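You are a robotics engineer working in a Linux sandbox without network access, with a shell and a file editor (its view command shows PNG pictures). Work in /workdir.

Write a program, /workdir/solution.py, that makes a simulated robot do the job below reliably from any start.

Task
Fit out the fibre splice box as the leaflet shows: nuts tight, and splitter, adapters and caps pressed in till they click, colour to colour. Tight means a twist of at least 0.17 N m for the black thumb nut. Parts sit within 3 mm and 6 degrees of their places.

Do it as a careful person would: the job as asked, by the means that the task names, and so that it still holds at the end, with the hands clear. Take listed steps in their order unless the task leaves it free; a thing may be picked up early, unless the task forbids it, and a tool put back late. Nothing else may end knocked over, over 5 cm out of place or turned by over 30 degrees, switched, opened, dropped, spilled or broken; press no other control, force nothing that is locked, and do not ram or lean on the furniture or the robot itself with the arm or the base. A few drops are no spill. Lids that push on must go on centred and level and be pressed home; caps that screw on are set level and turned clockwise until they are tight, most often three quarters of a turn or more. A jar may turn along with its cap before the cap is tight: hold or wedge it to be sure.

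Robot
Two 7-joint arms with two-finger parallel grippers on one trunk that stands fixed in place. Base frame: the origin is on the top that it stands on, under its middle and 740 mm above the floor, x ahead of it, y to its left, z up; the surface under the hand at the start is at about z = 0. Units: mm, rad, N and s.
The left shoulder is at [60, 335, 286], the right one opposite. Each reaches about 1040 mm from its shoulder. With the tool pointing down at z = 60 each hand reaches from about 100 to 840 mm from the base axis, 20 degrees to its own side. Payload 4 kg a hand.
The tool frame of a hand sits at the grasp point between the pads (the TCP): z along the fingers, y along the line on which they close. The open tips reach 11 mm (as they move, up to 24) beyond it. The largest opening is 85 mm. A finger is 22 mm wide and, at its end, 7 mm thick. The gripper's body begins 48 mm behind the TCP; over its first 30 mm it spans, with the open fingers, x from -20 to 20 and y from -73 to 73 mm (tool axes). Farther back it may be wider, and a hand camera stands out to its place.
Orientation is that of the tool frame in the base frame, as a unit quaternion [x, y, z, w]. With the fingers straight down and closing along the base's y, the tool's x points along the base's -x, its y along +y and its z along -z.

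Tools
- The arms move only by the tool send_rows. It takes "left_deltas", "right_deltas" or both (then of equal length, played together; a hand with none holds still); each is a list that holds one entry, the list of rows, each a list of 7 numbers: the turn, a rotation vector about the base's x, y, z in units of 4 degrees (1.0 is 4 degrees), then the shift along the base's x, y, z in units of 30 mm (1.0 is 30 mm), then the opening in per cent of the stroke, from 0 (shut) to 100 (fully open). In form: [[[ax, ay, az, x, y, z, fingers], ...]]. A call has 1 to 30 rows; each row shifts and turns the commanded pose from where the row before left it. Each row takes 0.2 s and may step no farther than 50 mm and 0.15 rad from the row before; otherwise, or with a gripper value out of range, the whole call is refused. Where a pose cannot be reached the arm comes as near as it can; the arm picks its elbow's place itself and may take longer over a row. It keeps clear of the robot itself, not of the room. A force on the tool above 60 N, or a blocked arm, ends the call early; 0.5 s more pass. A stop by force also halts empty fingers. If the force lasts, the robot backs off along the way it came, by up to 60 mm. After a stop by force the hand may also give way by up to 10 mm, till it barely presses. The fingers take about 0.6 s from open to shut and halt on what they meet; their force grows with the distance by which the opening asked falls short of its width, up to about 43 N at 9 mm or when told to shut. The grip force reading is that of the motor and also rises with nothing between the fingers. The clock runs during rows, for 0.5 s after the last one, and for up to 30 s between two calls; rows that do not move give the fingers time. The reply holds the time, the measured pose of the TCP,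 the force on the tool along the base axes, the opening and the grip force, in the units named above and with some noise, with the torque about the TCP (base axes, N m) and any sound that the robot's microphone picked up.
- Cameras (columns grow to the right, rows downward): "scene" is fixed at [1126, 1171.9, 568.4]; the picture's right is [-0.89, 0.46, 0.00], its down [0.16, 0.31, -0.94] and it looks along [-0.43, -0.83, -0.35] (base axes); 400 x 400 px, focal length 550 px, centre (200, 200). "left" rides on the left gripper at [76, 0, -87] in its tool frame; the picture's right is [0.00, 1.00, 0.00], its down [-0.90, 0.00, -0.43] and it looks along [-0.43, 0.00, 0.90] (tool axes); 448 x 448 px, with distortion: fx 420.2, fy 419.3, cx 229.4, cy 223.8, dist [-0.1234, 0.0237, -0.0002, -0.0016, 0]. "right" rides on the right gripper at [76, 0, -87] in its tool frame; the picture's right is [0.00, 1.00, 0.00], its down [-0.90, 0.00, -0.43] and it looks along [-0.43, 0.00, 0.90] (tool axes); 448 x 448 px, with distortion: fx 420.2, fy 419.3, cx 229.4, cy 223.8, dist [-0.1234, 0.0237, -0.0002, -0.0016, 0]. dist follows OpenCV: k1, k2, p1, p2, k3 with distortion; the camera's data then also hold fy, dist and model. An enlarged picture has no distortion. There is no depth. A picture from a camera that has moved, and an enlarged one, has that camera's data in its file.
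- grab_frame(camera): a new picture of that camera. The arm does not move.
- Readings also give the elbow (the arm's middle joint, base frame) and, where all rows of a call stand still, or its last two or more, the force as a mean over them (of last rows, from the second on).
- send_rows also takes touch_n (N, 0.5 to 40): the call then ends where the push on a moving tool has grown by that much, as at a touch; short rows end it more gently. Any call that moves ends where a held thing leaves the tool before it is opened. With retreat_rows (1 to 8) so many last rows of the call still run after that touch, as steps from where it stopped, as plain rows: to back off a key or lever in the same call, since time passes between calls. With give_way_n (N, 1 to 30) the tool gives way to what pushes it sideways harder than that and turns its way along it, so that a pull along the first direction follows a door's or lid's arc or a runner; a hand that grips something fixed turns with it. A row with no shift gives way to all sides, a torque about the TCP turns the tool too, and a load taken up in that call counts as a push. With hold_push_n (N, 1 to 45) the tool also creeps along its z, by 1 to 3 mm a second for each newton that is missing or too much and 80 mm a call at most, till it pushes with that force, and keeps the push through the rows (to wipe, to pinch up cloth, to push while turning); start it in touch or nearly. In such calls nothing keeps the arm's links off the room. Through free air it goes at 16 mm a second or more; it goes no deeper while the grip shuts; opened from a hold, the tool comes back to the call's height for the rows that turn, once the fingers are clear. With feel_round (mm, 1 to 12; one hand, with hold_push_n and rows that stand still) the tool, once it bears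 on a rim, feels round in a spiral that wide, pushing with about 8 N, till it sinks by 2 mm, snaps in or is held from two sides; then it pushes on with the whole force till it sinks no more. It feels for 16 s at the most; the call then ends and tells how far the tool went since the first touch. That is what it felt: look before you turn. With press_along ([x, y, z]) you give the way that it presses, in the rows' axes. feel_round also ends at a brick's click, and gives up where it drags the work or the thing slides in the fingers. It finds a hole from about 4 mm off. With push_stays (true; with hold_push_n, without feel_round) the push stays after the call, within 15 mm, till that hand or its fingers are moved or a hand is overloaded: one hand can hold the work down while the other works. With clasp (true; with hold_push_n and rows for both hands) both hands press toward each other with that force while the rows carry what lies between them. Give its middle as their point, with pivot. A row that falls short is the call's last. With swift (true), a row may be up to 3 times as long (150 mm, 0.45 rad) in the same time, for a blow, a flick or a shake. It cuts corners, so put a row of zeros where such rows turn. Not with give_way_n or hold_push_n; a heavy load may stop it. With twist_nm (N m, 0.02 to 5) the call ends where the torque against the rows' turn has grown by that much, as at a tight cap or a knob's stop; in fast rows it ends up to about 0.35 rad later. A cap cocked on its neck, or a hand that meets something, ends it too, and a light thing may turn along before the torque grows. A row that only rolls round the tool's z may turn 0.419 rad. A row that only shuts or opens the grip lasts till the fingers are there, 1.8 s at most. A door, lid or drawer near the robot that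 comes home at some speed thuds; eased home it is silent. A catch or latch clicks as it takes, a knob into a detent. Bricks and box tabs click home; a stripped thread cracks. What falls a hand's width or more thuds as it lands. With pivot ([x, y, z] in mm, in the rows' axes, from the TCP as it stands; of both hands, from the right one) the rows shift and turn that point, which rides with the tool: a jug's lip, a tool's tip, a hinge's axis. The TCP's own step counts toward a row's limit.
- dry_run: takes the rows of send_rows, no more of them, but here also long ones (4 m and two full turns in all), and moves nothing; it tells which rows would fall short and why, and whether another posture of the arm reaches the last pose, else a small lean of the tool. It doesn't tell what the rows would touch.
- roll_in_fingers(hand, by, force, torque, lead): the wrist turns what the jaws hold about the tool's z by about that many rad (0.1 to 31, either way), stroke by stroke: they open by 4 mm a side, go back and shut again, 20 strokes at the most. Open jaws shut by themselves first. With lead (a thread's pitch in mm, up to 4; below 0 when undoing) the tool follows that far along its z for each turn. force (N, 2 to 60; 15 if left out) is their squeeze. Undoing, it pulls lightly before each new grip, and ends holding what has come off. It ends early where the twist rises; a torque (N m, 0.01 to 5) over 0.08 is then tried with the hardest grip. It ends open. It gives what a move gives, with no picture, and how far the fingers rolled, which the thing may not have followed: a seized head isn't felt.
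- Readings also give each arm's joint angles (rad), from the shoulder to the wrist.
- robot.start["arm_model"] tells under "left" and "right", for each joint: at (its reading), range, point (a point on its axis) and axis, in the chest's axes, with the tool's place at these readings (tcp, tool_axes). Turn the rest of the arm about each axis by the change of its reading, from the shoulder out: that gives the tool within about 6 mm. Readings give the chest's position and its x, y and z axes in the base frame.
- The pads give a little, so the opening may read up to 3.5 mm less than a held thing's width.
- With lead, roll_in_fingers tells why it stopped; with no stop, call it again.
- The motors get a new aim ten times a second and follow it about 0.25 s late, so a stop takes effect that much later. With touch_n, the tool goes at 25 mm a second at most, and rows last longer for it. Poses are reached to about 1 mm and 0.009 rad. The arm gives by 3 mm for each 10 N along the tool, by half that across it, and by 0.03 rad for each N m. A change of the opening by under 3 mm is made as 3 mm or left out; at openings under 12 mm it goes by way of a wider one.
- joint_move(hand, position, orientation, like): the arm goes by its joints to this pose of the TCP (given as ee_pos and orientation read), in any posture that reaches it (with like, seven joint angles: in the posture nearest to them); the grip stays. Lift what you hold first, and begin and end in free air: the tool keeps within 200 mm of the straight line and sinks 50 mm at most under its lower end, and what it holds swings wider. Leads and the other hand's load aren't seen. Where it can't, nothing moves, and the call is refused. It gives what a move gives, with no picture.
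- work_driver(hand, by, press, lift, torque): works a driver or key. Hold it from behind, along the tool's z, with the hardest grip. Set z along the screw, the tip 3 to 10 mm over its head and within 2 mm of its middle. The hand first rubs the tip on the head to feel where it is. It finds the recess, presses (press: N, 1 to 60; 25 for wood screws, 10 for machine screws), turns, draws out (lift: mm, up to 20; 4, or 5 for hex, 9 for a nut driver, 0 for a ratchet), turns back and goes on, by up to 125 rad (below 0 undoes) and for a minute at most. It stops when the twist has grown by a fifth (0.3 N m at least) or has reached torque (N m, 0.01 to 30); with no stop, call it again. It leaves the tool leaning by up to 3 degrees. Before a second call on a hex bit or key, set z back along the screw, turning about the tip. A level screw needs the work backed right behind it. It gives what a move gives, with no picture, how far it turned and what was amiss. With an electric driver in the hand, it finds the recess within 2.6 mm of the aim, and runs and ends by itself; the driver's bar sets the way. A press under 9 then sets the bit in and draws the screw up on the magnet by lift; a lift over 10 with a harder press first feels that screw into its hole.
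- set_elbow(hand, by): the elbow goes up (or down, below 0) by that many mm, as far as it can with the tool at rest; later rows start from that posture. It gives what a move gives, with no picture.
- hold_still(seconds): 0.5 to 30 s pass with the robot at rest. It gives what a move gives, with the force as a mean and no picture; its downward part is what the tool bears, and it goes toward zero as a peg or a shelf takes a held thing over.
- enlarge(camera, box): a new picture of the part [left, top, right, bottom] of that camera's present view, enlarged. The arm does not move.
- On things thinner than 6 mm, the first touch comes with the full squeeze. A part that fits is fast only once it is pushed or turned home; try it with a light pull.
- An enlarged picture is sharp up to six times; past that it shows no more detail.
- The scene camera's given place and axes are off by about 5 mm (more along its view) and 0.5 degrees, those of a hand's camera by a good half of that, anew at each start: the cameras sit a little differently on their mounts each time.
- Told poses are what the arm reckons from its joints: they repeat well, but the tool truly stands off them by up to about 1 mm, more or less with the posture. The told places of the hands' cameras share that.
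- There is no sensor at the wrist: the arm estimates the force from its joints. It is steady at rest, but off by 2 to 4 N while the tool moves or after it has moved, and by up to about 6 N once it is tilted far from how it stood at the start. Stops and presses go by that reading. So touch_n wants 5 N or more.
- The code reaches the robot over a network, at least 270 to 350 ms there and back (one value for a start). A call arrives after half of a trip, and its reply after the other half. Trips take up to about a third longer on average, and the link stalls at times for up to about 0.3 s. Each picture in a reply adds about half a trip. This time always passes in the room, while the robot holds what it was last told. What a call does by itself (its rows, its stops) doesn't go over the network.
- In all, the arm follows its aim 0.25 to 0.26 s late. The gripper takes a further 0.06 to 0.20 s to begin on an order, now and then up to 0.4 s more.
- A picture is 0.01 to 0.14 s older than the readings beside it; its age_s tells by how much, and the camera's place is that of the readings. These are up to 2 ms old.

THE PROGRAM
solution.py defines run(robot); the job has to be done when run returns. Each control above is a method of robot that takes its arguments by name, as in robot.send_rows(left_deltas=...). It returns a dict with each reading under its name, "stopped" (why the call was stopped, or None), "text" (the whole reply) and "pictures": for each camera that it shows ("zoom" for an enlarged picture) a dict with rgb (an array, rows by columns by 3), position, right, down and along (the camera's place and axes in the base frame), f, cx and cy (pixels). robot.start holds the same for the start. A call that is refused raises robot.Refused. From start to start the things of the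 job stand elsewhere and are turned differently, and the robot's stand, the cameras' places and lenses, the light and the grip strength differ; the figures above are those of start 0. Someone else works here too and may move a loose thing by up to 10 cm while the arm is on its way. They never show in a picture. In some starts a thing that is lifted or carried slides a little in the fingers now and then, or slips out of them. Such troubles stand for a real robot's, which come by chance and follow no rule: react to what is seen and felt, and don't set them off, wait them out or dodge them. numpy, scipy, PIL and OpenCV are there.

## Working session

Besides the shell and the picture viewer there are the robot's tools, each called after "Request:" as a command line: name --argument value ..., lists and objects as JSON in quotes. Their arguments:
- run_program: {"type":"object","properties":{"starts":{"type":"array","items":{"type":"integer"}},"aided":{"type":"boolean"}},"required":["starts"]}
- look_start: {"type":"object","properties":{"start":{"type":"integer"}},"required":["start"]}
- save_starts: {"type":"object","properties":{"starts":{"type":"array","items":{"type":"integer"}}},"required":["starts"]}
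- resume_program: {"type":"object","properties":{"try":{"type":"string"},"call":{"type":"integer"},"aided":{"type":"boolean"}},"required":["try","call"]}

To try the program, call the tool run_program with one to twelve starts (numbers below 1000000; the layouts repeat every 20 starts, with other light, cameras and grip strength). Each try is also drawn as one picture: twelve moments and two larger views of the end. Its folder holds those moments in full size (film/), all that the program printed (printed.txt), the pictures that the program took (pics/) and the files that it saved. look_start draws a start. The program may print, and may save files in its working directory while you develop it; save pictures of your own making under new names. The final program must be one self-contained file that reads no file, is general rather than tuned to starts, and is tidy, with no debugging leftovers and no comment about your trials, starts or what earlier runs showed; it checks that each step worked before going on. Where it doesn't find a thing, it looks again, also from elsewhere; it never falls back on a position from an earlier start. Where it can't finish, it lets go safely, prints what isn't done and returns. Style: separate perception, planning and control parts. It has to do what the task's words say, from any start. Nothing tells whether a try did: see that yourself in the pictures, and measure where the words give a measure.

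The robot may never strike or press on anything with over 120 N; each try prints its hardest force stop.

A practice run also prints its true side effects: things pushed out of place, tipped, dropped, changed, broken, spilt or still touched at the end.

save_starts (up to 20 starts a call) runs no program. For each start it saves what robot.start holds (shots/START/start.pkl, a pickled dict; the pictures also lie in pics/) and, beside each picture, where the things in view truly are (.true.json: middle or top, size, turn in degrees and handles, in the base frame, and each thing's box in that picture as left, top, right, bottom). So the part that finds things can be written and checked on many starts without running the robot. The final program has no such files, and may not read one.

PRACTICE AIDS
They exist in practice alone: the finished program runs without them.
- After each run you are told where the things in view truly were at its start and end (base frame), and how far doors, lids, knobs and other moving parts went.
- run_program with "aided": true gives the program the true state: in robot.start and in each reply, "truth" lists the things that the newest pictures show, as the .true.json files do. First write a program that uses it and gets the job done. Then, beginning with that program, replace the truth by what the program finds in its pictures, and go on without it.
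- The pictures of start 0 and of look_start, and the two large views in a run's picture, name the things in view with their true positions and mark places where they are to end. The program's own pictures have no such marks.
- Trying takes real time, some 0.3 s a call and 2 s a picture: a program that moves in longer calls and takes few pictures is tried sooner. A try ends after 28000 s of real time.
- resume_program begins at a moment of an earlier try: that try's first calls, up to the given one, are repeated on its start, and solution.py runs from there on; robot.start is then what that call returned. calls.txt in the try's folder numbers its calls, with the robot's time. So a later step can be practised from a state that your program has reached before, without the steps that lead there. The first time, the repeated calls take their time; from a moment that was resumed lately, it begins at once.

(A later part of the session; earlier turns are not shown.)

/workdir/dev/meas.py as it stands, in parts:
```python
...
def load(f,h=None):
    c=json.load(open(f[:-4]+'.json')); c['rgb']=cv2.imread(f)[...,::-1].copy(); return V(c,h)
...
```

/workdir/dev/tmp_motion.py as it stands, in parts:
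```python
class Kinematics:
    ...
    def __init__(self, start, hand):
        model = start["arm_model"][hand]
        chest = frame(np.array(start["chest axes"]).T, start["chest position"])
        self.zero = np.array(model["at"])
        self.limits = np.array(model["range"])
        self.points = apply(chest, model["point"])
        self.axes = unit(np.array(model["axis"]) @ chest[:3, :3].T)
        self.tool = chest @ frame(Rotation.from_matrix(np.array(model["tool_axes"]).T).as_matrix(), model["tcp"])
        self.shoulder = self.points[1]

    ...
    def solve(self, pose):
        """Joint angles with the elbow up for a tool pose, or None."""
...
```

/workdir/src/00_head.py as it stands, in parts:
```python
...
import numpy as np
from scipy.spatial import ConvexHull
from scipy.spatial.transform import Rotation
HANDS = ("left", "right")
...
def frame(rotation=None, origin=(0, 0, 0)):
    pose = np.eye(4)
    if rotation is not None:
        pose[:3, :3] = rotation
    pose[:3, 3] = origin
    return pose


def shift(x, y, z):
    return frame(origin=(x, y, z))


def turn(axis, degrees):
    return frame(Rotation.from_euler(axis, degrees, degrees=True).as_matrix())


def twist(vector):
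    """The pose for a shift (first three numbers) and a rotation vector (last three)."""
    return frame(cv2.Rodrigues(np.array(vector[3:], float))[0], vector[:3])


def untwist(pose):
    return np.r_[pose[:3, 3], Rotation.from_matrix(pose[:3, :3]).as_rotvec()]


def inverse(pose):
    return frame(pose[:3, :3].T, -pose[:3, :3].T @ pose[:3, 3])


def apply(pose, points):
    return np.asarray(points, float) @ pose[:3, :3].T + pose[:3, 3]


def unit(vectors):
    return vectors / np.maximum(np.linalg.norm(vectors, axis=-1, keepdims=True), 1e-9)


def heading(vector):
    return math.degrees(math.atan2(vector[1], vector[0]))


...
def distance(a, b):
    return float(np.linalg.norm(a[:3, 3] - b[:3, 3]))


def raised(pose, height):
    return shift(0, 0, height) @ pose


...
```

View /workdir/pics/z.png

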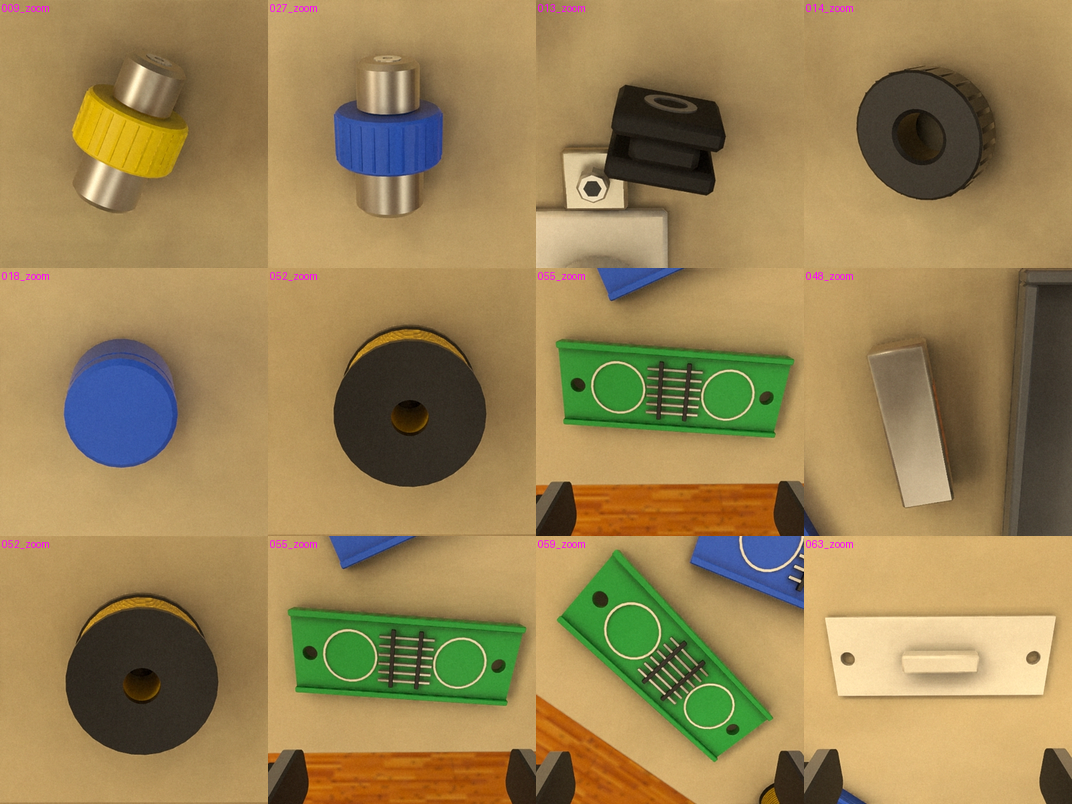

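```bash
cd /workdir; cat > src/10_shapes.py <<'E'

# ======================================================================================
# Shapes: the box, its parts, the fixtures on the table and the gripper
# ======================================================================================

@dataclass(eq=False)
class Solid:
    """A convex piece of a shape."""
    colour: str
    corners: np.ndarray

    @cached_property
    def planes(self):
        return np.unique(ConvexHull(self.corners).equations.round(4), axis=0)

    def depth(self, points):
        """About how far the points lie outside the piece; below zero they lie inside."""
        return (points @ self.planes[:, :3].T + self.planes[:, 3]).max(axis=1)

    def hides(self, eye, points):
        """Which of the points the piece covers when they are seen from `eye`."""
        normals, offsets = self.planes[:, :3], self.planes[:, 3] + 0.15
        slope = (points - eye) @ normals.T
        slope[np.abs(slope) < 1e-9] = 1e-9
        crossing = -(normals @ eye + offsets) / slope
        enter = np.where(slope < 0, crossing, 0).max(axis=1)
        leave = np.where(slope > 0, crossing, 1).min(axis=1)
        return enter < leave


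@dataclass(eq=False)
class Mark:
    """A line on a face. `contrast` is 1 where its inner side is the brighter, -1 where the darker, else 0."""
    points: np.ndarray
    tangents: np.ndarray
    contrast: int = 0


@dataclass(eq=False)
class Shape:
    name: str
    solids: list
    marks: list = field(default_factory=list)
    traced: bool = True     # whether the outlines of the solids show as edges in a picture
    rests: tuple = ()       # the turns in which it can lie on the table, the usual one first
    round: bool = False     # whether it looks the same however it is turned about its z

    @cached_property
    def corners(self):
        return np.vstack([solid.corners for solid in self.solids])

    @cached_property
    def radius(self):
        return float(np.linalg.norm(self.corners, axis=1).max())

    @cached_property
    def skin(self):
        """Points that cover the surface."""
        step, found = np.clip(self.radius / 30, 3, 8), [self.corners]
        for solid in self.solids:
            low, high = solid.corners.min(axis=0), solid.corners.max(axis=0)
            axes = [np.linspace(a + 0.1, b - 0.1, int((b - a) / step) + 2) for a, b in zip(low, high)]
            grid = np.stack(np.meshgrid(*axes), axis=-1).reshape(-1, 3)
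            depth = solid.depth(grid)
            found.append(grid[(depth < 0) & (depth > -0.7 * step)])
        return np.vstack(found)


@dataclass(eq=False)
class Thing:
    """A shape at a pose."""
    shape: Shape
    pose: np.ndarray

    def at(self, pose):
        return Thing(self.shape, pose)


def circle(radius, x, y, z, contrast=0, count=32):
    angle = np.arange(count) * 2 * math.pi / count
    cos, sin = np.cos(angle), np.sin(angle)
    return Mark(np.c_[x + radius * cos, y + radius * sin, np.full(count, z)], np.c_[-sin, cos, 0 * cos], contrast)


def rectangle(half_x, half_y, x, y, z, contrast=0, step=5):
    corners = np.array([(x + a * half_x, y + b * half_y, z) for a, b in ((-1, -1), (1, -1), (1, 1), (-1, 1))])
    points, tangents = [], []
    for start, end in zip(corners, np.roll(corners, -1, axis=0)):
        count = max(3, int(np.linalg.norm(end - start) / step))
        points.append(np.linspace(start, end, count + 2)[1:-1])
        tangents.append(np.tile(unit(end - start), (count, 1)))
    return Mark(np.vstack(points), np.vstack(tangents), contrast)


def cylinder(colour, radius, low, high, bevel=0.5, at=(0, 0)):
    rims = ((radius - bevel, low), (radius, low + bevel), (radius, high - bevel), (radius - bevel, high))
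    return Solid(colour, np.vstack([circle(r, *at, z).points for r, z in rims]))


def block(colour, xs, ys, zs, bevel=0.0):
    corners = np.array(list(itertools.product(xs, ys, zs)), float)
    if not bevel:
        return Solid(colour, corners)
    inward = np.sign(corners.mean(axis=0) - corners) * bevel
    return Solid(colour, np.vstack([corners + inward * (1 - axis) for axis in np.eye(3)]))


def span(half, middle=0.0):
    return middle - half, middle + half


UPRIGHT, UPSIDE_DOWN, ON_SIDE, ON_END = np.eye(4), turn("x", 180), turn("x", 90), turn("y", 90)

# Places in the box, whose origin is the middle of its underside and whose x runs along its length.
PORTS = {"blue": (-72, -64), "green": (-24, -64), "red": (24, -64), "yellow": (72, -64)}
PANEL_TOP = 26
STUDS = ((-64, 52), (64, 52))
STUD_TOP = 69
STACK = (0, 52)
PEG = (-60, -12)
CRADLE = (40, -12)
NOTCHES = ((-128, -20), (128, -20))


def box_shape():
    solids = [block("grey", span(130), span(95), (0, 4)), block("white", span(94), (-84, -44), (4, PANEL_TOP)),
              block("white", span(34.2, CRADLE[0]), span(11.2, CRADLE[1]), (4, 11)), cylinder("metal", 5, 4, 24, 1.5, PEG)]
    marks = [rectangle(130, 95, 0, 0, 18.8, -1, 8), rectangle(94, 20, 0, -64, PANEL_TOP, 1, 8),
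             rectangle(34.15, 11.11, *CRADLE, 11, 1), rectangle(30.28, 7.27, *CRADLE, 11, -1), circle(3.54, *PEG, 24, 1, 12)]
    for side, stud, notch in zip((-1, 1), STUDS, NOTCHES):
        solids += [block("grey", span(130), span(2, 93 * side), (0, 20), 1.2),
                   block("grey", span(2, notch[0]), (-95, notch[1] - 8), (0, 20), 1.2),
                   block("grey", span(2, notch[0]), (notch[1] + 8, 95), (0, 20), 1.2),
                   block("metal", span(9, stud[0]), span(24, stud[1]), (4, 20)), cylinder("metal", 4, 20, STUD_TOP, 1, stud)]
        marks += [circle(3.03, *stud, STUD_TOP, 1, 12), rectangle(8.64, 23.62, *stud, 20, 1, 7)]
    for port in PORTS.values():
        marks += [circle(16.42, *port, PANEL_TOP), circle(8.43, *port, PANEL_TOP, -1, 16)]
    return Shape("box", solids, marks, traced=False)


def cassette_shape(colour):
    solids = [block(colour, span(75), span(28), (-6, 2))]
    solids += [block(colour, span(75), span(2, y), (-6, 6), 0.5) for y in (-26, 26)]
    return Shape(f"{colour} cassette", solids, [circle(4.8, x, 0, 2, count=20) for x, _ in STUDS], rests=(UPRIGHT, UPSIDE_DOWN))


def adapter_shape(colour):
    solids = [cylinder(colour, 12.28, -6, 6, 1), cylinder("metal", 8, -18, -5, 1.5), cylinder("metal", 7, 5, 17, 1)]
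    return Shape(f"{colour} adapter", solids, rests=(ON_SIDE, UPRIGHT, UPSIDE_DOWN), round=True)


def cap_shape(colour):
    return Shape(f"{colour} cap", [cylinder(colour, 10.5, -8.5, 8.5, 0.7)], rests=(UPRIGHT, ON_SIDE), round=True)


BOX = box_shape()
CASSETTES = {colour: cassette_shape(colour) for colour in ("blue", "orange", "green")}
ADAPTERS = {colour: adapter_shape(colour) for colour in PORTS}
CAPS = {colour: cap_shape(colour) for colour in PORTS}
COVER = Shape("cover", [block("white", span(75), span(28), (-2, 2)), block("white", span(25), span(6), (2, 16), 1)],
              [circle(4.8, x, 0, 2, count=20) for x, _ in STUDS], rests=(UPRIGHT,))
NUT = Shape("thumb nut", [cylinder("black", 12, -7, 7, 0.6)], rests=(UPRIGHT, ON_SIDE), round=True)
DRUM = Shape("drum", [cylinder("black", 22, 10, 13, 0.3), cylinder("black", 22, -13, -10, 0.3), cylinder("winding", 20, -10, 10)],
             [circle(5.4, 0, 0, 13, count=20)], rests=(UPRIGHT, ON_SIDE), round=True)
SPLITTER = Shape("splitter", [block("metal", span(30), span(7), span(10), 0.7), block("orange", span(17), span(5.2), (9.8, 10.1))],
                 rests=(ON_SIDE, UPRIGHT, UPSIDE_DOWN))
GROMMET = Shape("grommet", [block("black", span(2.5, x), span(12), span(13), 1.2) for x in (-5, 5)]
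                + [block("black", span(4), span(7.4), (-13, 11), 1)], rests=(UPRIGHT, ON_END, ON_SIDE))
RACK = Shape("rack", [block("white", span(110), span(17), (0, 4))]
             + [cylinder("white", 13, 4, 16, at=(x, 0)) for x in (-90, -30, 30, 90)]
             + [block("metal", span(7.5, x), span(7.5), (0, 6)) for x in (-117.5, 117.5)])
BOARD = Shape("leaflet", [Solid("white", np.array([(x, y, z) for x, z in ((0, 0), (-152, 275), (-200, 0)) for y in span(210)]))])


def finger_reach(gap):
    """How far the finger tips reach beyond the TCP at this opening."""
    return 11 + math.sqrt(56.8 ** 2 - (gap / 2 - 5.4) ** 2) - 43.2


@lru_cache(maxsize=None)
def gripper_shape(gap):
    """The hand in the tool frame at a whole number of mm of opening, with its camera and wrist."""
    tip, half = finger_reach(gap), gap / 2
    solids = [block("black", span(20), span(max(60, half + 31)), (-78, -45)), cylinder("black", 39, -130, -78),
              cylinder("grey", 50, -330, -130), block("black", (-57, -30), span(25), (-124, -74)),
              block("black", (61, 102), span(15), (-122, -76)), block("black", (30, 82), span(47), (-166, -122))]
    for side in (-1, 1):
        for width, thickness, low, high in ((11, 8, tip - 8, tip), (11, 14, tip - 38, tip - 7), (20, 31, -50, tip - 37)):
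            solids.append(block("black", span(width), (side * half, side * (half + thickness)), (low, high)))
    return Shape("gripper", solids)

E
cat > src/20_perception.py <<'E'

# ======================================================================================
# Perception
# ======================================================================================

LABELS = ("table", "white", "grey", "black", "blue", "green", "red", "yellow", "orange", "hidden")
TABLE, WHITE, GREY, BLACK, HIDDEN = (LABELS.index(name) for name in ("table", "white", "grey", "black", "hidden"))

# Hues as the logarithms of red over green and blue over green, counted from those of the table.
HUES = {"table": (0, 0), "grey": (-0.08, 0.19), "blue": (-0.45, 0.8), "green": (-0.85, -0.35), "red": (0.95, 0.1),
        "yellow": (0, -0.85), "orange": (0.42, -0.38)}
USUAL_TABLE_HUE = (0.18, -0.38)

# How well each label of a pixel agrees with the colour of a solid.
AGREEMENT = {"white": {"white": 1, "grey": 0.6}, "black": {"black": 1, "grey": 0.5}, "grey": {"grey": 1, "black": 1},
             "metal": {"white": 1, "grey": 1, "black": 0.5, "table": 0.6}, "winding": {"yellow": 1, "orange": 1, "black": 0.8},
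             "orange": {"orange": 1, "red": 0.7}, "blue": {"blue": 1}, "green": {"green": 1}, "red": {"red": 1}, "yellow": {"yellow": 1}}


def label_weights(colour):
    return np.array([AGREEMENT[colour].get(label, 0) for label in LABELS])


@dataclass(eq=False)
class Camera:
    """What is learnt about a hand's camera while working: its mount, and how the table looks to it."""
    correction: np.ndarray = field(default_factory=lambda: np.eye(4))
    table_hue: tuple = USUAL_TABLE_HUE


class View:
    """An undistorted picture, with the camera's pose and the gripper that shows in it."""

    def __init__(self, picture, camera, gripper):
        axes = np.array([picture["right"], picture["down"], picture["along"]]).T
        self.told = frame(Rotation.from_matrix(axes).as_matrix(), picture["position"])
        self.focal, self.centre = picture["f"], np.array([picture["cx"], picture["cy"]]) - 0.5
        self.rgb = picture["rgb"].astype(np.float32)
        self.size = np.array(self.rgb.shape[1::-1])
        self.camera, self.gripper = camera, gripper

    @property
    def pose(self):
        return self.told @ self.camera.correction

    def project(self, points):
        local = apply(inverse(self.pose), points)
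        return local[..., :2] / np.maximum(local[..., 2:], 1) * self.focal + self.centre

    def cast(self, pixel, height):
        """The point at this height that shows at a pixel."""
        pose = self.pose
        ray = pose[:3, :3] @ np.r_[(pixel - self.centre) / self.focal, 1]
        return pose[:3, 3] + ray * (height - pose[2, 3]) / min(ray[2], -1e-6)

    def scale(self, point):
        """Pixels for each mm at a point."""
        return self.focal / max(apply(inverse(self.pose), point)[2], 1)

    def within(self, pixels, margin=0):
        return np.all((pixels >= margin) & (pixels <= self.size - 1 - margin), axis=-1)

    def paint(self, canvas, corners, value, origin=(0, 0), zoom=1):
        """Fills the outline of a convex piece on a canvas that starts at the pixel `origin`."""
        pixels = np.clip((self.project(corners) - origin) * zoom, -2e4, 2e4)
        cv2.fillConvexPoly(canvas, cv2.convexHull((pixels * 16).round().astype(np.int32)), value, shift=4)

    def cover(self, things):
        """The pixels that these things take up."""
        canvas, pose = np.zeros(self.rgb.shape[:2], np.uint8), self.pose
        for thing in things:
            for solid in thing.shape.solids:
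                corners = apply(thing.pose, solid.corners)
                if ((corners - pose[:3, 3]) @ pose[:3, 2]).min() > 20:
                    self.paint(canvas, corners, 1)
        return canvas

    def sample(self, image, points, outside=0):
        pixels = self.project(points)
        column, row = np.moveaxis(np.clip(pixels.round(), 0, self.size - 1).astype(int), -1, 0)
        return np.where(self.within(pixels), image[row, column], outside)

    @cached_property
    def tones(self):
        """Brightness and hue of each pixel."""
        red, green, blue = np.moveaxis(np.log(cv2.GaussianBlur(self.rgb, (0, 0), 0.8) + 12), -1, 0)
        return (red + green + blue) / 3, np.dstack([red - green, blue - green])

    @property
    def labels(self):
        return self._labels(tuple(self.camera.table_hue))

    @lru_cache(maxsize=32)
    def _labels(self, table_hue):
        brightness, hue = self.tones
        gaps = [np.linalg.norm(hue - np.add(table_hue, offset).astype(np.float32), axis=2) for offset in HUES.values()]
        labels = np.array([LABELS.index(name) for name in HUES], np.uint8)[np.argmin(gaps, axis=0)]
        bare = brightness[gaps[0] < 0.05]
        brightness = brightness - (np.median(bare) if bare.size > 2000 else np.percentile(brightness, 90))
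        plain = (labels == GREY) | (labels == TABLE)
        labels[(labels == GREY) & (brightness > -0.05)] = WHITE
        labels[plain & (brightness < -0.65)] = BLACK
        labels[self.cover([self.gripper]) > 0] = HIDDEN
        return labels


# ---- Fitting a shape to the edges in pictures ----

def outline(view, thing, others=()):
    """The points, tangents and contrasts of the thing's edges that the view shows."""
    parts = [(apply(thing.pose, mark.points), mark.tangents @ thing.pose[:3, :3].T, np.full(len(mark.points), mark.contrast))
             for mark in thing.shape.marks]
    for solid in thing.shape.solids if thing.shape.traced else ():
        corners = apply(thing.pose, solid.corners)
        pixels = view.project(corners)
        ring = cv2.convexHull(pixels.astype(np.float32), returnPoints=False)[:, 0]
        lengths = np.linalg.norm(pixels[np.roll(ring, -1)] - pixels[ring], axis=1)
        reached = np.r_[0, np.cumsum(lengths)]
        stops = np.linspace(0, reached[-1], int(np.clip(reached[-1] / 5, 12, 120)), endpoint=False)
        side = np.searchsorted(reached, stops, side="right") - 1
        starts, steps = corners[ring[side]], corners[np.roll(ring, -1)[side]] - corners[ring[side]]
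        parts.append((starts + steps * ((stops - reached[side]) / lengths[side])[:, None], unit(steps), np.zeros(len(stops))))
    points, tangents, contrasts = (np.concatenate(column) for column in zip(*parts))
    shown, eye = view.within(view.project(points), 4), view.pose[:3, 3]
    for cover in (thing, view.gripper, *others):
        local = inverse(cover.pose)
        for solid in cover.shape.solids:
            if solid.depth(apply(local, [eye]))[0] > 0:
                shown[shown] = ~solid.hides(apply(local, eye), apply(local, points[shown]))
    return points[shown], tangents[shown], contrasts[shown]


def match_edges(view, thing, others, reach):
    """Looks across the thing's outline for edges, up to `reach` mm away.

    Gives the outline's points, the pixels that each gains for each mm that it moves, and the
    distance in pixels to its edge, which is NaN where there is none."""
    points, tangents, contrasts = outline(view, thing, others)
    if len(points) < 3:
        return np.zeros((0, 3)), np.zeros((0, 3)), np.zeros(0)
    pixels = view.project(points)
    along = unit(view.project(points + 0.1 * tangents) - pixels)
    across = along[:, ::-1] * (1, -1)
    gains = np.stack([((view.project(points + 0.1 * axis) - pixels) * across).sum(axis=1) / 0.1 for axis in np.eye(3)], axis=1)
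    reach = max(2, round(reach * view.scale(points.mean(axis=0))))
    steps = np.arange(-reach - 1.5, reach + 1.6, 0.5)
    profile = 0
    for aside in (-1.5, 0, 1.5):
        grid = ((pixels + aside * along)[:, None] + steps[:, None] * across[:, None]).astype(np.float32)
        profile += cv2.remap(view.rgb, grid, None, cv2.INTER_CUBIC, borderMode=cv2.BORDER_REPLICATE) / 3
    change, steps = profile[:, 4:] - profile[:, :-4], steps[2:-2]
    strength = np.linalg.norm(change, axis=2) * (change.sum(axis=2) * contrasts[:, None] >= 0)
    peaks = (strength[:, 1:-1] >= strength[:, 2:]) & (strength[:, 1:-1] > strength[:, :-2])
    merit = np.sqrt(strength[:, 1:-1]) * peaks * np.exp(-0.5 * (steps[1:-1] / reach) ** 2)
    best, rows = merit.argmax(axis=1) + 1, np.arange(len(points))
    before, peak, after = (strength[rows, best + k] for k in (-1, 0, 1))
    offsets = steps[best] + np.clip(0.25 * (before - after) / np.minimum(before - 2 * peak + after, -1e-6), -0.5, 0.5)
    return points, gains, np.where((peak > 12) & peaks.any(axis=1), offsets, np.nan)


def slack(shifts, turns):
    """How far a pose may be off along and about three axes, from mm and degrees."""
    return np.r_[shifts, np.radians(turns)]


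ON_TABLE = slack((10, 10, 0.3), (0.15, 0.15, 20))
LOOSE = slack((10, 10, 10), (20, 20, 20))


def fit(views, thing, allowed, axes=np.eye(3), others=(), reaches=(3, 2, 1.2, 0.7, 0.4)):
    """Moves the thing on to the edges in the views, as `allowed` along and about the given axes.

    Gives the moved thing and the share of its outline that has an edge under it."""
    pivot, state = frame(axes, thing.pose[:3, 3]), np.zeros(6)
    local, support = inverse(pivot) @ thing.pose, 0.0
    for reach in reaches:
        matches = [match_edges(view, thing, others, reach) for view in views]
        points, gains, offsets = (np.concatenate(column) for column in zip(*matches))
        found = ~np.isnan(offsets)
        if found.sum() < 8:
            return thing, 0.0
        gains, offsets = gains[found] @ axes, offsets[found]
        levers = np.c_[gains, np.cross((points[found] - thing.pose[:3, 3]) @ axes, gains)]
        scale = np.median(np.linalg.norm(gains, axis=1))
        spread, trust = max(0.4, 0.35 * reach * scale), min(1, 40 / len(offsets))
        step = np.zeros(6)
        for _ in range(6):
            weights = trust / (spread ** 2 + (offsets - levers @ step) ** 2) ** 2 * spread ** 2
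            step = np.linalg.solve((levers.T * weights) @ levers + np.diag(allowed ** -2),
                                   (levers.T * weights) @ offsets - state / allowed ** 2)
        state += step
        thing = thing.at(pivot @ twist(state) @ local)
        support = np.sum(np.abs(offsets - levers @ step) < max(0.8, 0.25 * scale)) / len(found)
    return thing, float(support)


# ---- Finding the box, and learning the cameras from it ----

def blobs(mask, least):
    """The middle, area and number of each patch in a mask, and the picture of these numbers."""
    count, numbers, stats, middles = cv2.connectedComponentsWithStats(mask.astype(np.uint8))
    return [(middles[k], stats[k, cv2.CC_STAT_AREA], k) for k in range(1, count) if stats[k, cv2.CC_STAT_AREA] >= least], numbers


def find_box(views, contents=()):
    """Finds the box by the coloured rings of its panel, or gives None. `contents` are in the box's frame."""
    best, best_support = None, 0.45
    for view in views:
        rings = []
        for colour, port in PORTS.items():
            for middle, area, _ in blobs(view.labels == LABELS.index(colour), 60)[0]:
                point = view.cast(middle, PANEL_TOP)
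                if 350 < area / view.scale(point) ** 2 < 1600:
                    rings.append((np.array(port), point[:2]))
        tried = []
        for (port_a, ring_a), (port_b, ring_b) in itertools.combinations(rings, 2):
            apart = np.linalg.norm(port_b - port_a)
            if apart == 0 or abs(np.linalg.norm(ring_b - ring_a) - apart) > 3 + 0.06 * apart:
                continue
            yaw = heading(ring_b - ring_a) - heading(port_b - port_a)
            pose = shift(*(ring_a + ring_b) / 2, 0) @ turn("z", yaw) @ shift(*-(port_a + port_b) / 2, 0)
            if any(distance(pose, other) < 4 for other in tried):
                continue
            tried.append(pose)
            box, support = fit([view], Thing(BOX, pose), slack((20, 20, 2), (0.4, 0.4, 20)),
                               others=[item.at(pose @ item.pose) for item in contents], reaches=(8, 5, 3, 2, 1, 0.6))
            if support > best_support:
                best, best_support = box, support
    return best and best.at(levelled(best.pose))


def levelled(pose):
    return shift(*pose[:2, 3], 0) @ turn("z", heading(pose[:3, 0]))


def learn_camera(camera, views, box):
    """Sets the camera's mount and its hue of the table from several views of the box; gives the box."""
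    seen = [fit([view], box, LOOSE, reaches=(8, 5, 3, 2, 1, 0.6, 0.4)) for view in views]
    seen = [(view, inverse(thing.pose) @ view.pose) for view, (thing, support) in zip(views, seen) if support > 0.5]
    if len(seen) < 2:
        return None
    wrist = shift(0, 40, 100)

    def box_pose(values):
        return box.pose @ twist([values[6], values[7], 0, 0, 0, values[8]])

    def errors(values):
        gaps = [untwist(inverse(view.told @ twist(values[:6]) @ wrist) @ box_pose(values) @ in_box @ wrist) for view, in_box in seen]
        return np.r_[np.ravel(gaps / slack([0.5] * 3, [0.12] * 3)), values[:6] / slack([3] * 3, [0.3] * 3)]

    values = least_squares(errors, np.zeros(9), x_scale="jac").x
    camera.correction = twist(values[:6])
    around = apply(box.pose, rectangle(160, 125, 0, 0, 0).points)
    hues = np.concatenate([np.stack([view.sample(view.tones[1][..., k], around, 9) for k in (0, 1)], axis=1) for view in views])
    for _ in range(3):
        near = np.linalg.norm(hues - camera.table_hue, axis=1) < 0.13
        if near.sum() > 10:
            camera.table_hue = tuple(np.median(hues[near], axis=0))
    return box.at(box_pose(values))


# ---- Finding the fixtures on a map of the table ----

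class TableMap:
    """The labels of many views, laid out on the table's plane."""
    STEP = 3
    XS, YS = np.arange(-150, 950, STEP), np.arange(-700, 700, STEP)

    def __init__(self, views):
        points = np.stack([*np.meshgrid(self.XS, self.YS), np.zeros((len(self.YS), len(self.XS)))], axis=-1)
        labels = np.array([view.sample(view.labels, points, HIDDEN) for view in views])
        seen = np.maximum((labels != HIDDEN).sum(axis=0), 1)
        self.bare = (labels == TABLE).sum(axis=0) / seen >= 0.3
        self.white = (labels == WHITE).sum(axis=0) / seen
        self.plain = np.isin(labels, (WHITE, GREY)).sum(axis=0) / seen * ~self.bare

    def cells(self, points):
        column = np.clip((points[..., 0] - self.XS[0]) / self.STEP, 0, len(self.XS) - 1).round().astype(int)
        row = np.clip((points[..., 1] - self.YS[0]) / self.STEP, 0, len(self.YS) - 1).round().astype(int)
        return row, column

    def without(self, thing, image):
        image = image.astype(np.float32)
        row, column = self.cells(apply(thing.pose, thing.shape.corners))
        cv2.fillConvexPoly(image, cv2.convexHull(np.c_[column, row].astype(np.int32)), 0)
        return image

    def search(self, patches, yaws):
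        """The pose at which the patches (image, xs, ys) are best filled, and the least filled one's share."""
        best = (-1, None)
        half = int(max(math.hypot(max(np.abs(xs)), max(np.abs(ys))) for _, xs, ys in patches) / self.STEP) + 1
        grid = np.stack([*np.meshgrid(*[np.arange(-half, half + 1) * self.STEP] * 2), np.zeros((2 * half + 1,) * 2)], axis=-1)
        for yaw in yaws:
            x, y, _ = np.moveaxis(apply(turn("z", -yaw), grid), -1, 0)
            score = 1
            for image, xs, ys in patches:
                kernel = ((x >= xs[0]) & (x <= xs[1]) & (y >= ys[0]) & (y <= ys[1])).astype(np.float32)
                score = score * (0.1 + cv2.filter2D(image, -1, kernel / kernel.sum(), borderType=cv2.BORDER_CONSTANT))
            row, column = np.unravel_index(score.argmax(), score.shape)
            if score[row, column] > best[0]:
                best = (score[row, column], shift(self.XS[column], self.YS[row], 0) @ turn("z", yaw))
        return best[1], best[0] ** (1 / len(patches)) - 0.1


def find_board(table, box):
    """The leaflet's board: a long plain patch with bare table in front of it and at its ends."""
    plain, bare = table.without(box, table.plain), table.bare.astype(np.float32)
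    patches = [(plain, (-25, 0), (-210, -100)), (plain, (-25, 0), (-100, 100)), (plain, (-25, 0), (100, 210)),
               (bare, (0, 12), (-210, 0)), (bare, (0, 12), (0, 210)), (bare, (-10, 10), (212, 232)), (bare, (-10, 10), (-232, -212))]
    pose, share = table.search(patches, np.arange(-90, 90, 3))
    pose, share = table.search(patches, heading(pose[:3, 0]) + np.arange(-2, 2.1, 0.5))
    return Thing(BOARD, pose) if share > 0.45 else None


def find_rack(table, views, box, board):
    plain, bare = table.without(box, table.plain), table.bare.astype(np.float32)
    plain = table.without(board, plain) if board else plain
    patches = [(plain, xs, span(16)) for xs in ((-122, -75), (-75, 75), (75, 122))]
    patches += [(bare, span(110), (19, 28)), (bare, span(110), (-28, -19))]
    pose, share = table.search(patches, np.arange(0, 180, 3))
    return fit(views, Thing(RACK, pose), ON_TABLE, reaches=(5, 3, 2, 1))[0] if share > 0.5 else None


# ---- Finding the loose parts ----

def likeness(view, thing, patch=None, hidden=None):
    """How well the picture's colours agree with the thing, from 0 to 1.

    Pixels of the mask `patch` that the thing leaves uncovered count against it."""
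    pixels = view.project(apply(thing.pose, thing.shape.corners))
    margin = 0.3 * np.ptp(pixels, axis=0).max()
    low = np.clip(pixels.min(axis=0) - margin, 0, view.size - 1).astype(int)
    high = np.clip(pixels.max(axis=0) + margin + 1, low + 1, view.size).astype(int)
    stride = max(1, (high - low).max() // 90)
    window = np.s_[low[1]:high[1]:stride, low[0]:high[0]:stride]
    labels = view.labels[window]
    canvas, eye = np.zeros(labels.shape, np.uint8), apply(inverse(thing.pose), view.pose[:3, 3])
    solids = sorted(thing.shape.solids, key=lambda solid: -solid.depth(eye[None])[0])
    for number, solid in enumerate(solids, 1):
        view.paint(canvas, apply(thing.pose, solid.corners), number, low, 1 / stride)
    shown = (labels != HIDDEN) if hidden is None else (labels != HIDDEN) & (hidden[window] == 0)
    weights = np.array([np.zeros(len(LABELS))] + [label_weights(solid.colour) for solid in solids])
    counted = (canvas > 0) if patch is None else (canvas > 0) | patch[window]
    return float(weights[canvas, labels][shown].sum() / max((counted & shown).sum(), 0.6 * (canvas > 0).sum(), 1))


def resting(shape, rest, floor=0.0):
    """The shape's pose when it lies that way over the origin."""
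    return raised(rest, floor - apply(rest, shape.corners)[:, 2].min())


def key_mask(view, shape):
    """The pixels whose colour gives the shape away."""
    colour = shape.solids[0].colour
    labels = {"metal": (WHITE, GREY), "white": (WHITE, GREY)}.get(colour) or (LABELS.index(colour),)
    return np.isin(view.labels, labels)


def guesses(view, shape, middle, rests, floor=0.0):
    for rest in rests:
        lying = resting(shape, rest, floor)
        point = view.cast(middle, lying[2, 3])
        for yaw in (0,) if shape.round and abs(rest[2, 2]) > 0.9 else range(0, 360, 15):
            yield Thing(shape, shift(point[0], point[1], 0) @ turn("z", yaw) @ lying)


def find_parts(view, shape, known, rests, floor=0.0):
    """Whatever might be this shape in the view, away from the known things, each with its merit."""
    hidden = view.cover(known)
    patches, numbers = blobs(key_mask(view, shape) & (hidden == 0), 25)
    sides = np.sort(np.ptp(shape.corners if shape.solids[0].colour == "black" else shape.solids[0].corners, axis=0))
    found = []
    for middle, area, number in patches:
        area /= view.scale(view.cast(middle, floor + 10)) ** 2
        if not 0.3 * sides[0] * sides[1] < area < 2 * sides[1] * sides[2]:
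            continue
        patch = numbers == number
        rated = sorted(((likeness(view, guess, patch, hidden), k, guess)
                        for k, guess in enumerate(guesses(view, shape, middle, rests, floor))), reverse=True)
        if rated[0][0] < 0.45:
            continue
        fitted = [fit([view], guess, ON_TABLE, others=known, reaches=(4, 2, 1, 0.6)) for _, _, guess in rated[:2]]
        found.append(max(((likeness(view, thing, patch, hidden) * (0.6 + 0.4 * support), thing) for thing, support in fitted),
                         key=lambda pair: pair[0]))
    return found

E
sed -i 's/^from scipy.spatial import ConvexHull/from scipy.optimize import least_squares\nfrom scipy.spatial import ConvexHull/' src/00_head.py
cat > dev/lib.py <<'E'
import glob,json,pickle,time,sys
for _f in sorted(glob.glob('/workdir/src/*.py')): exec(compile(open(_f).read(),_f,'exec'))
np.set_printoptions(precision=2,suppress=True,linewidth=200)
def truth(s):
    d={}
    for f in glob.glob(f'/workdir/shots/{s%20}/pics/*.true.json'):
        for t in json.load(open(f))['things']: d[(t['name'],tuple(t['centre']))]=t
    return list(d.values())
MOUNT={h:frame(np.array([[0,1,0],[-0.9022,0,-0.4313],[-0.4313,0,0.9022]]).T,p) for h,p in (('left',(75.6,0.05,-86.05)),('right',(76.05,-1.2,-86.15)))}
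def mkview(c,h,cam,gap=85):
    v=View(c,cam,None); v.gripper=Thing(gripper_shape(gap),v.told@inverse(MOUNT[h])); v.h=h; return v
def draw(v,things,k=1,others=()):
    o=cv2.resize(v.rgb.astype(np.uint8),None,fx=k,fy=k,interpolation=cv2.INTER_CUBIC)
    for t in things:
        if t is None: continue
        for u in v.project(outline(v,t,others)[0]): cv2.circle(o,tuple(np.round(((u+0.5)*k-0.5)*8).astype(int)),6,(255,0,255),-1,cv2.LINE_AA,3)
    return o
PAL=np.array([(200,170,110),(255,255,255),(128,128,128),(0,0,0),(0,0,255),(0,200,0),(255,0,0),(255,255,0),(255,128,0),(90,0,90)],np.uint8)
def save(ims,cols,sc=1,f='/workdir/pics/z.png'):
    ims=[cv2.resize(i,None,fx=sc,fy=sc,interpolation=cv2.INTER_AREA) for i in ims]
    h=max(i.shape[0] for i in ims); w=max(i.shape[1] for i in ims)
    W=np.zeros((h*((len(ims)+cols-1)//cols),w*cols,3),np.uint8)
    for k,i in enumerate(ims): W[h*(k//cols):h*(k//cols)+i.shape[0],w*(k%cols):w*(k%cols)+i.shape[1]]=i
    cv2.imwrite(f,W[...,::-1])
def ps(p): return f'({p[0,3]:.1f},{p[1,3]:.1f},{p[2,3]:.1f} y{heading(p[:3,0]):.1f} z{p[:3,2].round(2)})'
E
cat > dev/t1.py <<'E'
from lib import *
ims=[]
for s in map(int,sys.argv[1:]):
    d=pickle.load(open(f'../runs/009_start{s}/views.pkl','rb')); cams={h:Camera() for h in HANDS}
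    vs=[mkview(c,h,cams[h]) for h,t,c in d]; sv=[v for v,x in zip(vs,d) if x[1]=='survey']; t0=time.time()
    box=find_box(sv); tb=[t for t in truth(s) if 'base' in t['name']][0]; print(s,ps(box.pose),tb['centre'],tb['yaw'],round(time.time()-t0,1))
    for h in HANDS:
        b=learn_camera(cams[h],[v for v,x in zip(vs,d) if x[0]==h and x[1]=='cal'],box); c=untwist(cams[h].correction)
        print('  ',h,ps(b.pose),c[:3],np.degrees(c[3:]),np.array(cams[h].table_hue))
    box=b; t0=time.time(); tm=TableMap(sv); board=find_board(tm,box); rack=find_rack(tm,sv,box,board)
    print('   board',board and ps(board.pose),'rack',rack and ps(rack.pose),round(time.time()-t0,1))
    ims+=[draw(sv[0],[box,board,rack]),draw(sv[4],[box,board,rack]),PAL[sv[0].labels],PAL[sv[5].labels]]
save(ims[:12],4,0.75)
E
cd dev; python3 t1.py 2 14 19 1 5 7 9 10 13 18
```

```text
2 (407.6,-77.0,0.0 y45.1 z[0. 0. 1.]) [403.0, -78.0, 35.0] 45.0 0.6
   left (403.6,-77.7,0.0 y45.1 z[0. 0. 1.]) [-2.05  1.32  1.02] [-0.02 -0.18 -0.06] [ 0.17 -0.37]
   right (402.8,-77.1,0.0 y45.2 z[0. 0. 1.]) [4.19 2.55 5.49] [-0.08 -0.71 -0.41] [ 0.18 -0.35]
   board (279.0,104.0,0.0 y-46.5 z[0. 0. 1.]) rack (561.6,46.9,0.0 y134.8 z[-0.  0.  1.]) 5.8
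14 (486.9,-36.9,0.0 y95.9 z[0. 0. 1.]) [489.0, -42.0, 35.0] 96.0 0.5
   left (490.0,-41.1,0.0 y95.9 z[0. 0. 1.]) [-2.71 -1.44 -2.41] [ 0.27 -0.08  0.  ] [ 0.19 -0.41]
   right (489.2,-41.8,0.0 y96.2 z[0. 0. 1.]) [ 2.35 -0.02  7.54] [0.25 0.16 0.05] [ 0.21 -0.42]
   board (261.0,5.0,0.0 y-1.5 z[0. 0. 1.]) rack (505.5,181.2,0.0 y0.1 z[-0.  0.  1.]) 5.9
19 (402.9,-75.4,0.0 y45.2 z[0. 0. 1.]) [403.0, -78.0, 35.0] 45.0 0.6
   left (403.3,-78.1,0.0 y45.3 z[0. 0. 1.]) [ 0.97  1.78 -5.45] [ 0.18 -0.27 -0.14] [ 0.19 -0.36]
   right (403.8,-77.5,0.0 y45.2 z[0. 0. 1.]) [ 2.27 -1.62  0.66] [-0.07 -0.04 -0.06] [ 0.15 -0.34]
   board (315.0,146.0,0.0 y-40.5 z[0. 0. 1.]) rack (561.4,46.5,0.1 y135.1 z[ 0. -0.  1.]) 5.9
1 (437.4,-64.5,0.0 y2.8 z[0. 0. 1.]) [441.0, -70.0, 35.0] 3.0 0.5Traceback (most recent call last):
  File "/workdir/dev/t1.py", line 9, in <module>
    print('  ',h,ps(b.pose),c[:3],np.degrees(c[3:]),np.array(cams[h].table_hue))
                    ^^^^^^
AttributeError: 'NoneType' object has no attribute 'pose'
```

View /workdir/pics/z.png

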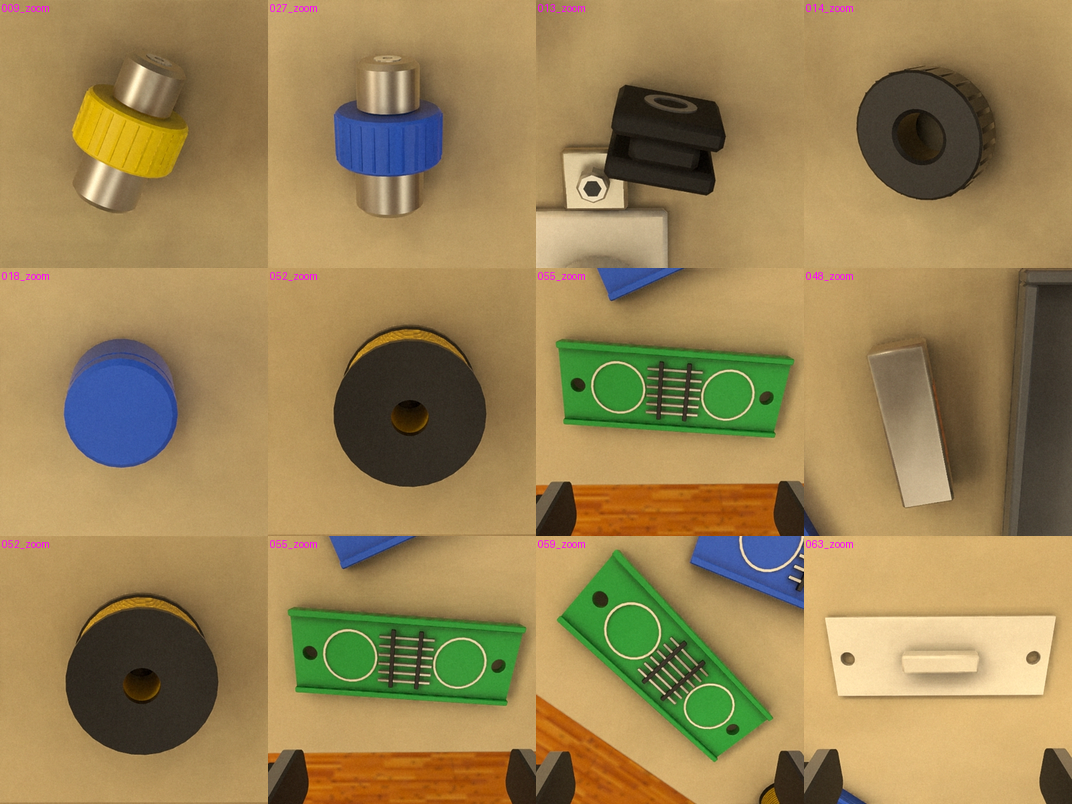

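```bash
cd /workdir; python3 - <<'E'
import re
p='src/20_perception.py'; s=open(p).read()
s=s.replace('''# ---- Finding the box, and learning''','''def sweep(view, thing, extents, step, axes=np.eye(3), others=(), keep=1):
    """Tries the thing over a grid of moves along and about the axes, and gives those with most edges under them."""
    points, tangents, contrasts = outline(view, thing, others)
    if len(points) < 8:
        return [thing]
    pivot = frame(axes, thing.pose[:3, 3])
    steps = np.r_[[step] * 3, [step / thing.shape.radius] * 3]
    moves = np.array(list(itertools.product(*[np.arange(-round(a / b), round(a / b) + 1) * b for a, b in zip(extents, steps)])))
    poses = np.array([pivot @ twist(move) @ inverse(pivot) for move in moves])
    some = np.s_[::max(1, len(points) // 200)]
    pixels, ahead = (view.project(np.einsum("kij,nj->kni", poses[:, :3, :3], p[some]) + poses[:, None, :3, 3])
                     for p in (points, points + 0.1 * tangents))
    blur = max(1.0, 0.3 * step * view.scale(points.mean(axis=0)))
    image, across = cv2.GaussianBlur(view.rgb, (0, 0), blur), 1.5 * blur * unit(ahead - pixels)[..., ::-1] * (1, -1)
    outer, inner = (cv2.remap(image, (pixels + side * across).astype(np.float32), None, cv2.INTER_LINEAR,
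                              borderMode=cv2.BORDER_REPLICATE) for side in (1, -1))
    strength = np.linalg.norm(outer - inner, axis=2) * ((outer - inner).sum(axis=2) * contrasts[some] >= 0)
    merit, found = np.sqrt(strength).mean(axis=1), []
    for _ in range(keep):
        best = merit.argmax()
        found.append(thing.at(poses[best] @ thing.pose))
        merit[np.abs((moves - moves[best]) / steps).max(axis=1) < 1.5] = 0
    return found


# ---- Finding the box, and learning''')
s=s.replace('''    seen = [fit([view], box, LOOSE, reaches=(8, 5, 3, 2, 1, 0.6, 0.4)) for view in views]
''','''    seen = [fit([view], sweep(view, box, slack((18, 18, 8), (0, 0, 0)), 2)[0], slack((10, 10, 10), (1, 1, 2))) for view in views]
''')
s=s.replace('''            box, support = fit([view], Thing(BOX, pose), slack((20, 20, 2), (0.4, 0.4, 20)),
                               others=[item.at(pose @ item.pose) for item in contents], reaches=(8, 5, 3, 2, 1, 0.6))
''','''            others = [item.at(pose @ item.pose) for item in contents]
            box = sweep(view, Thing(BOX, pose), slack((8, 8, 0), (0, 0, 4)), 2, others=others)[0]
            box, support = fit([view], box, slack((10, 10, 5), (0.4, 0.4, 5)), others=others)
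''')
s=s.replace("values[:6] / slack([3] * 3, [0.3] * 3)","values[:6] / slack([4] * 3, [0.3] * 3)")
open(p,'w').write(s)
E
cd dev; python3 t1.py 2 14 19 1 5 7 9 10 13 18
```

```text
2 (407.6,-77.1,0.0 y45.1 z[0. 0. 1.]) [403.0, -78.0, 35.0] 45.0 1.2
   left (403.6,-77.7,0.0 y45.1 z[0. 0. 1.]) [-2.12  1.33  1.02] [-0.02 -0.17 -0.06] [ 0.17 -0.37]
   right (403.8,-78.0,0.0 y45.1 z[0. 0. 1.]) [2.27 2.92 6.24] [ 0.12 -0.17 -0.1 ] [ 0.18 -0.35]
   board (279.0,104.0,0.0 y-46.5 z[0. 0. 1.]) rack (562.6,46.1,0.1 y135.1 z[0. 0. 1.]) 5.5
14 (486.8,-36.9,0.0 y95.9 z[0. 0. 1.]) [489.0, -42.0, 35.0] 96.0 0.9
   left (490.1,-41.4,0.0 y95.9 z[0. 0. 1.]) [-2.81 -1.71 -2.5 ] [ 0.27 -0.04  0.  ] [ 0.19 -0.41]
   right (489.2,-41.9,0.0 y96.2 z[0. 0. 1.]) [ 2.39 -0.06  7.58] [0.24 0.15 0.05] [ 0.21 -0.42]
   board (261.0,5.0,0.0 y-1.5 z[0. 0. 1.]) rack (505.5,180.9,-0.0 y0.0 z[-0.  0.  1.]) 4.6
19 (402.9,-75.4,0.0 y45.2 z[0. 0. 1.]) [403.0, -78.0, 35.0] 45.0 0.9
   left (403.3,-78.1,0.0 y45.3 z[0. 0. 1.]) [ 0.9   1.76 -5.47] [ 0.17 -0.26 -0.13] [ 0.19 -0.36]
   right (403.8,-77.5,0.0 y45.2 z[0. 0. 1.]) [ 2.29 -1.62  0.66] [-0.07 -0.05 -0.04] [ 0.15 -0.34]
   board (315.0,146.0,0.0 y-40.5 z[0. 0. 1.]) rack (561.4,46.5,0.1 y135.1 z[ 0. -0.  1.]) 5.8
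1 (437.4,-64.5,0.0 y2.8 z[0. 0. 1.]) [441.0, -70.0, 35.0] 3.0 1.0
   left (441.1,-70.0,0.0 y3.0 z[0. 0. 1.]) [1.73 2.91 4.37] [0.07 0.21 0.09] [ 0.15 -0.39]
   right (441.2,-69.7,0.0 y2.9 z[0. 0. 1.]) [ 4.36 -1.22 -3.97] [0.19 0.17 0.04] [ 0.19 -0.41]
   board (264.0,23.0,0.0 y-3.0 z[0. 0. 1.]) rack (505.9,179.8,0.0 y0.1 z[0. 0. 1.]) 5.8
5 (500.9,58.4,0.0 y90.1 z[0. 0. 1.]) [505.0, 59.0, 35.0] 90.0 0.6
   left (505.5,59.8,0.0 y90.8 z[0. 0. 1.]) [ 1.04 -0.82 -4.74] [-0.08 -0.12 -0.06] [ 0.16 -0.37]
   right (505.1,59.3,0.0 y90.1 z[0. 0. 1.]) [ 5.62  0.83 -2.7 ] [ 0.07 -0.09 -0.08] [ 0.18 -0.39]
   board (270.0,-10.0,0.0 y5.5 z[0. 0. 1.]) rack (505.1,280.1,0.1 y-0.0 z[0. 0. 1.]) 5.7
7 (469.1,-16.3,0.0 y84.7 z[0. 0. 1.]) [469.0, -21.0, 35.0] 85.0 1.0
   left (469.0,-20.9,0.0 y84.7 z[0. 0. 1.]) [-1.42 -2.91 -1.  ] [0.2  0.27 0.15] [ 0.18 -0.39]
   right (469.4,-20.7,0.0 y84.7 z[0. 0. 1.]) [0.05 3.88 2.88] [0.12 0.43 0.2 ] [ 0.17 -0.37]
   board (273.0,-40.0,0.0 y4.5 z[0. 0. 1.]) rack (505.5,180.5,-0.0 y-0.1 z[-0.  0.  1.]) 5.7
9 (408.4,39.9,0.0 y-95.2 z[0. 0. 1.]) [410.0, 42.0, 35.0] -95.0 1.6
   left (409.5,42.0,0.0 y-95.2 z[0. 0. 1.]) [-2.17  0.14 -0.99] [ 0.1  -0.06 -0.01] [ 0.15 -0.36]
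   right (409.4,42.4,0.0 y-95.3 z[0. 0. 1.]) [ 3.53 -0.53 -0.33] [ 0.1  -0.06 -0.06] [ 0.2 -0.4]
   board (282.0,65.0,0.0 y-0.5 z[0. 0. 1.]) rack (505.4,229.9,0.1 y-0.1 z[0. 0. 1.]) 5.7
10 (552.9,-4.1,0.0 y83.5 z[0. 0. 1.]) [554.0, -3.0, 35.0] 83.0 0.6
   left (554.2,-3.5,0.0 y83.4 z[0. 0. 1.]) [-1.12  2.03  2.26] [ 0.34 -0.12 -0.04] [ 0.17 -0.37]
   right (553.9,-3.2,0.0 y83.2 z[0. 0. 1.]) [ 0.75 -1.67 -1.77] [-0.11  0.37  0.17] [ 0.23 -0.4 ]
   board (270.0,-16.0,0.0 y5.5 z[0. 0. 1.]) rack (505.9,180.6,-0.1 y0.1 z[-0.  0.  1.]) 6.0
13 (507.3,68.3,0.0 y89.2 z[0. 0. 1.]) [509.0, 73.0, 35.0] 90.0 1.0
   left (508.7,72.6,0.0 y89.6 z[0. 0. 1.]) [-0.15 -1.8  -1.27] [ 0.19 -0.17 -0.08] [ 0.18 -0.37]
   right (509.1,72.4,0.0 y89.2 z[0. 0. 1.]) [ 0.29 -1.71 -0.66] [0.4  0.15 0.07] [ 0.18 -0.35]
   board (276.0,17.0,0.0 y-6.0 z[0. 0. 1.]) rack (513.7,279.9,0.0 y-0.1 z[0. 0. 1.]) 5.7
18 (480.6,-82.3,0.0 y82.1 z[0. 0. 1.]) [477.0, -83.0, 35.0] 82.0 0.7
   left (477.8,-83.2,0.0 y81.9 z[0. 0. 1.]) [-2.27 -0.8  -0.42] [-0.02  0.25  0.13] [ 0.24 -0.47]
   right (478.3,-83.5,0.0 y82.0 z[0. 0. 1.]) [-1.23  1.19 -2.31] [-0.1  -0.02 -0.  ] [ 0.21 -0.41]
   board (270.0,-37.0,0.0 y-4.0 z[0. 0. 1.]) rack (514.6,130.5,0.1 y-0.0 z[0. 0. 1.]) 6.0
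```

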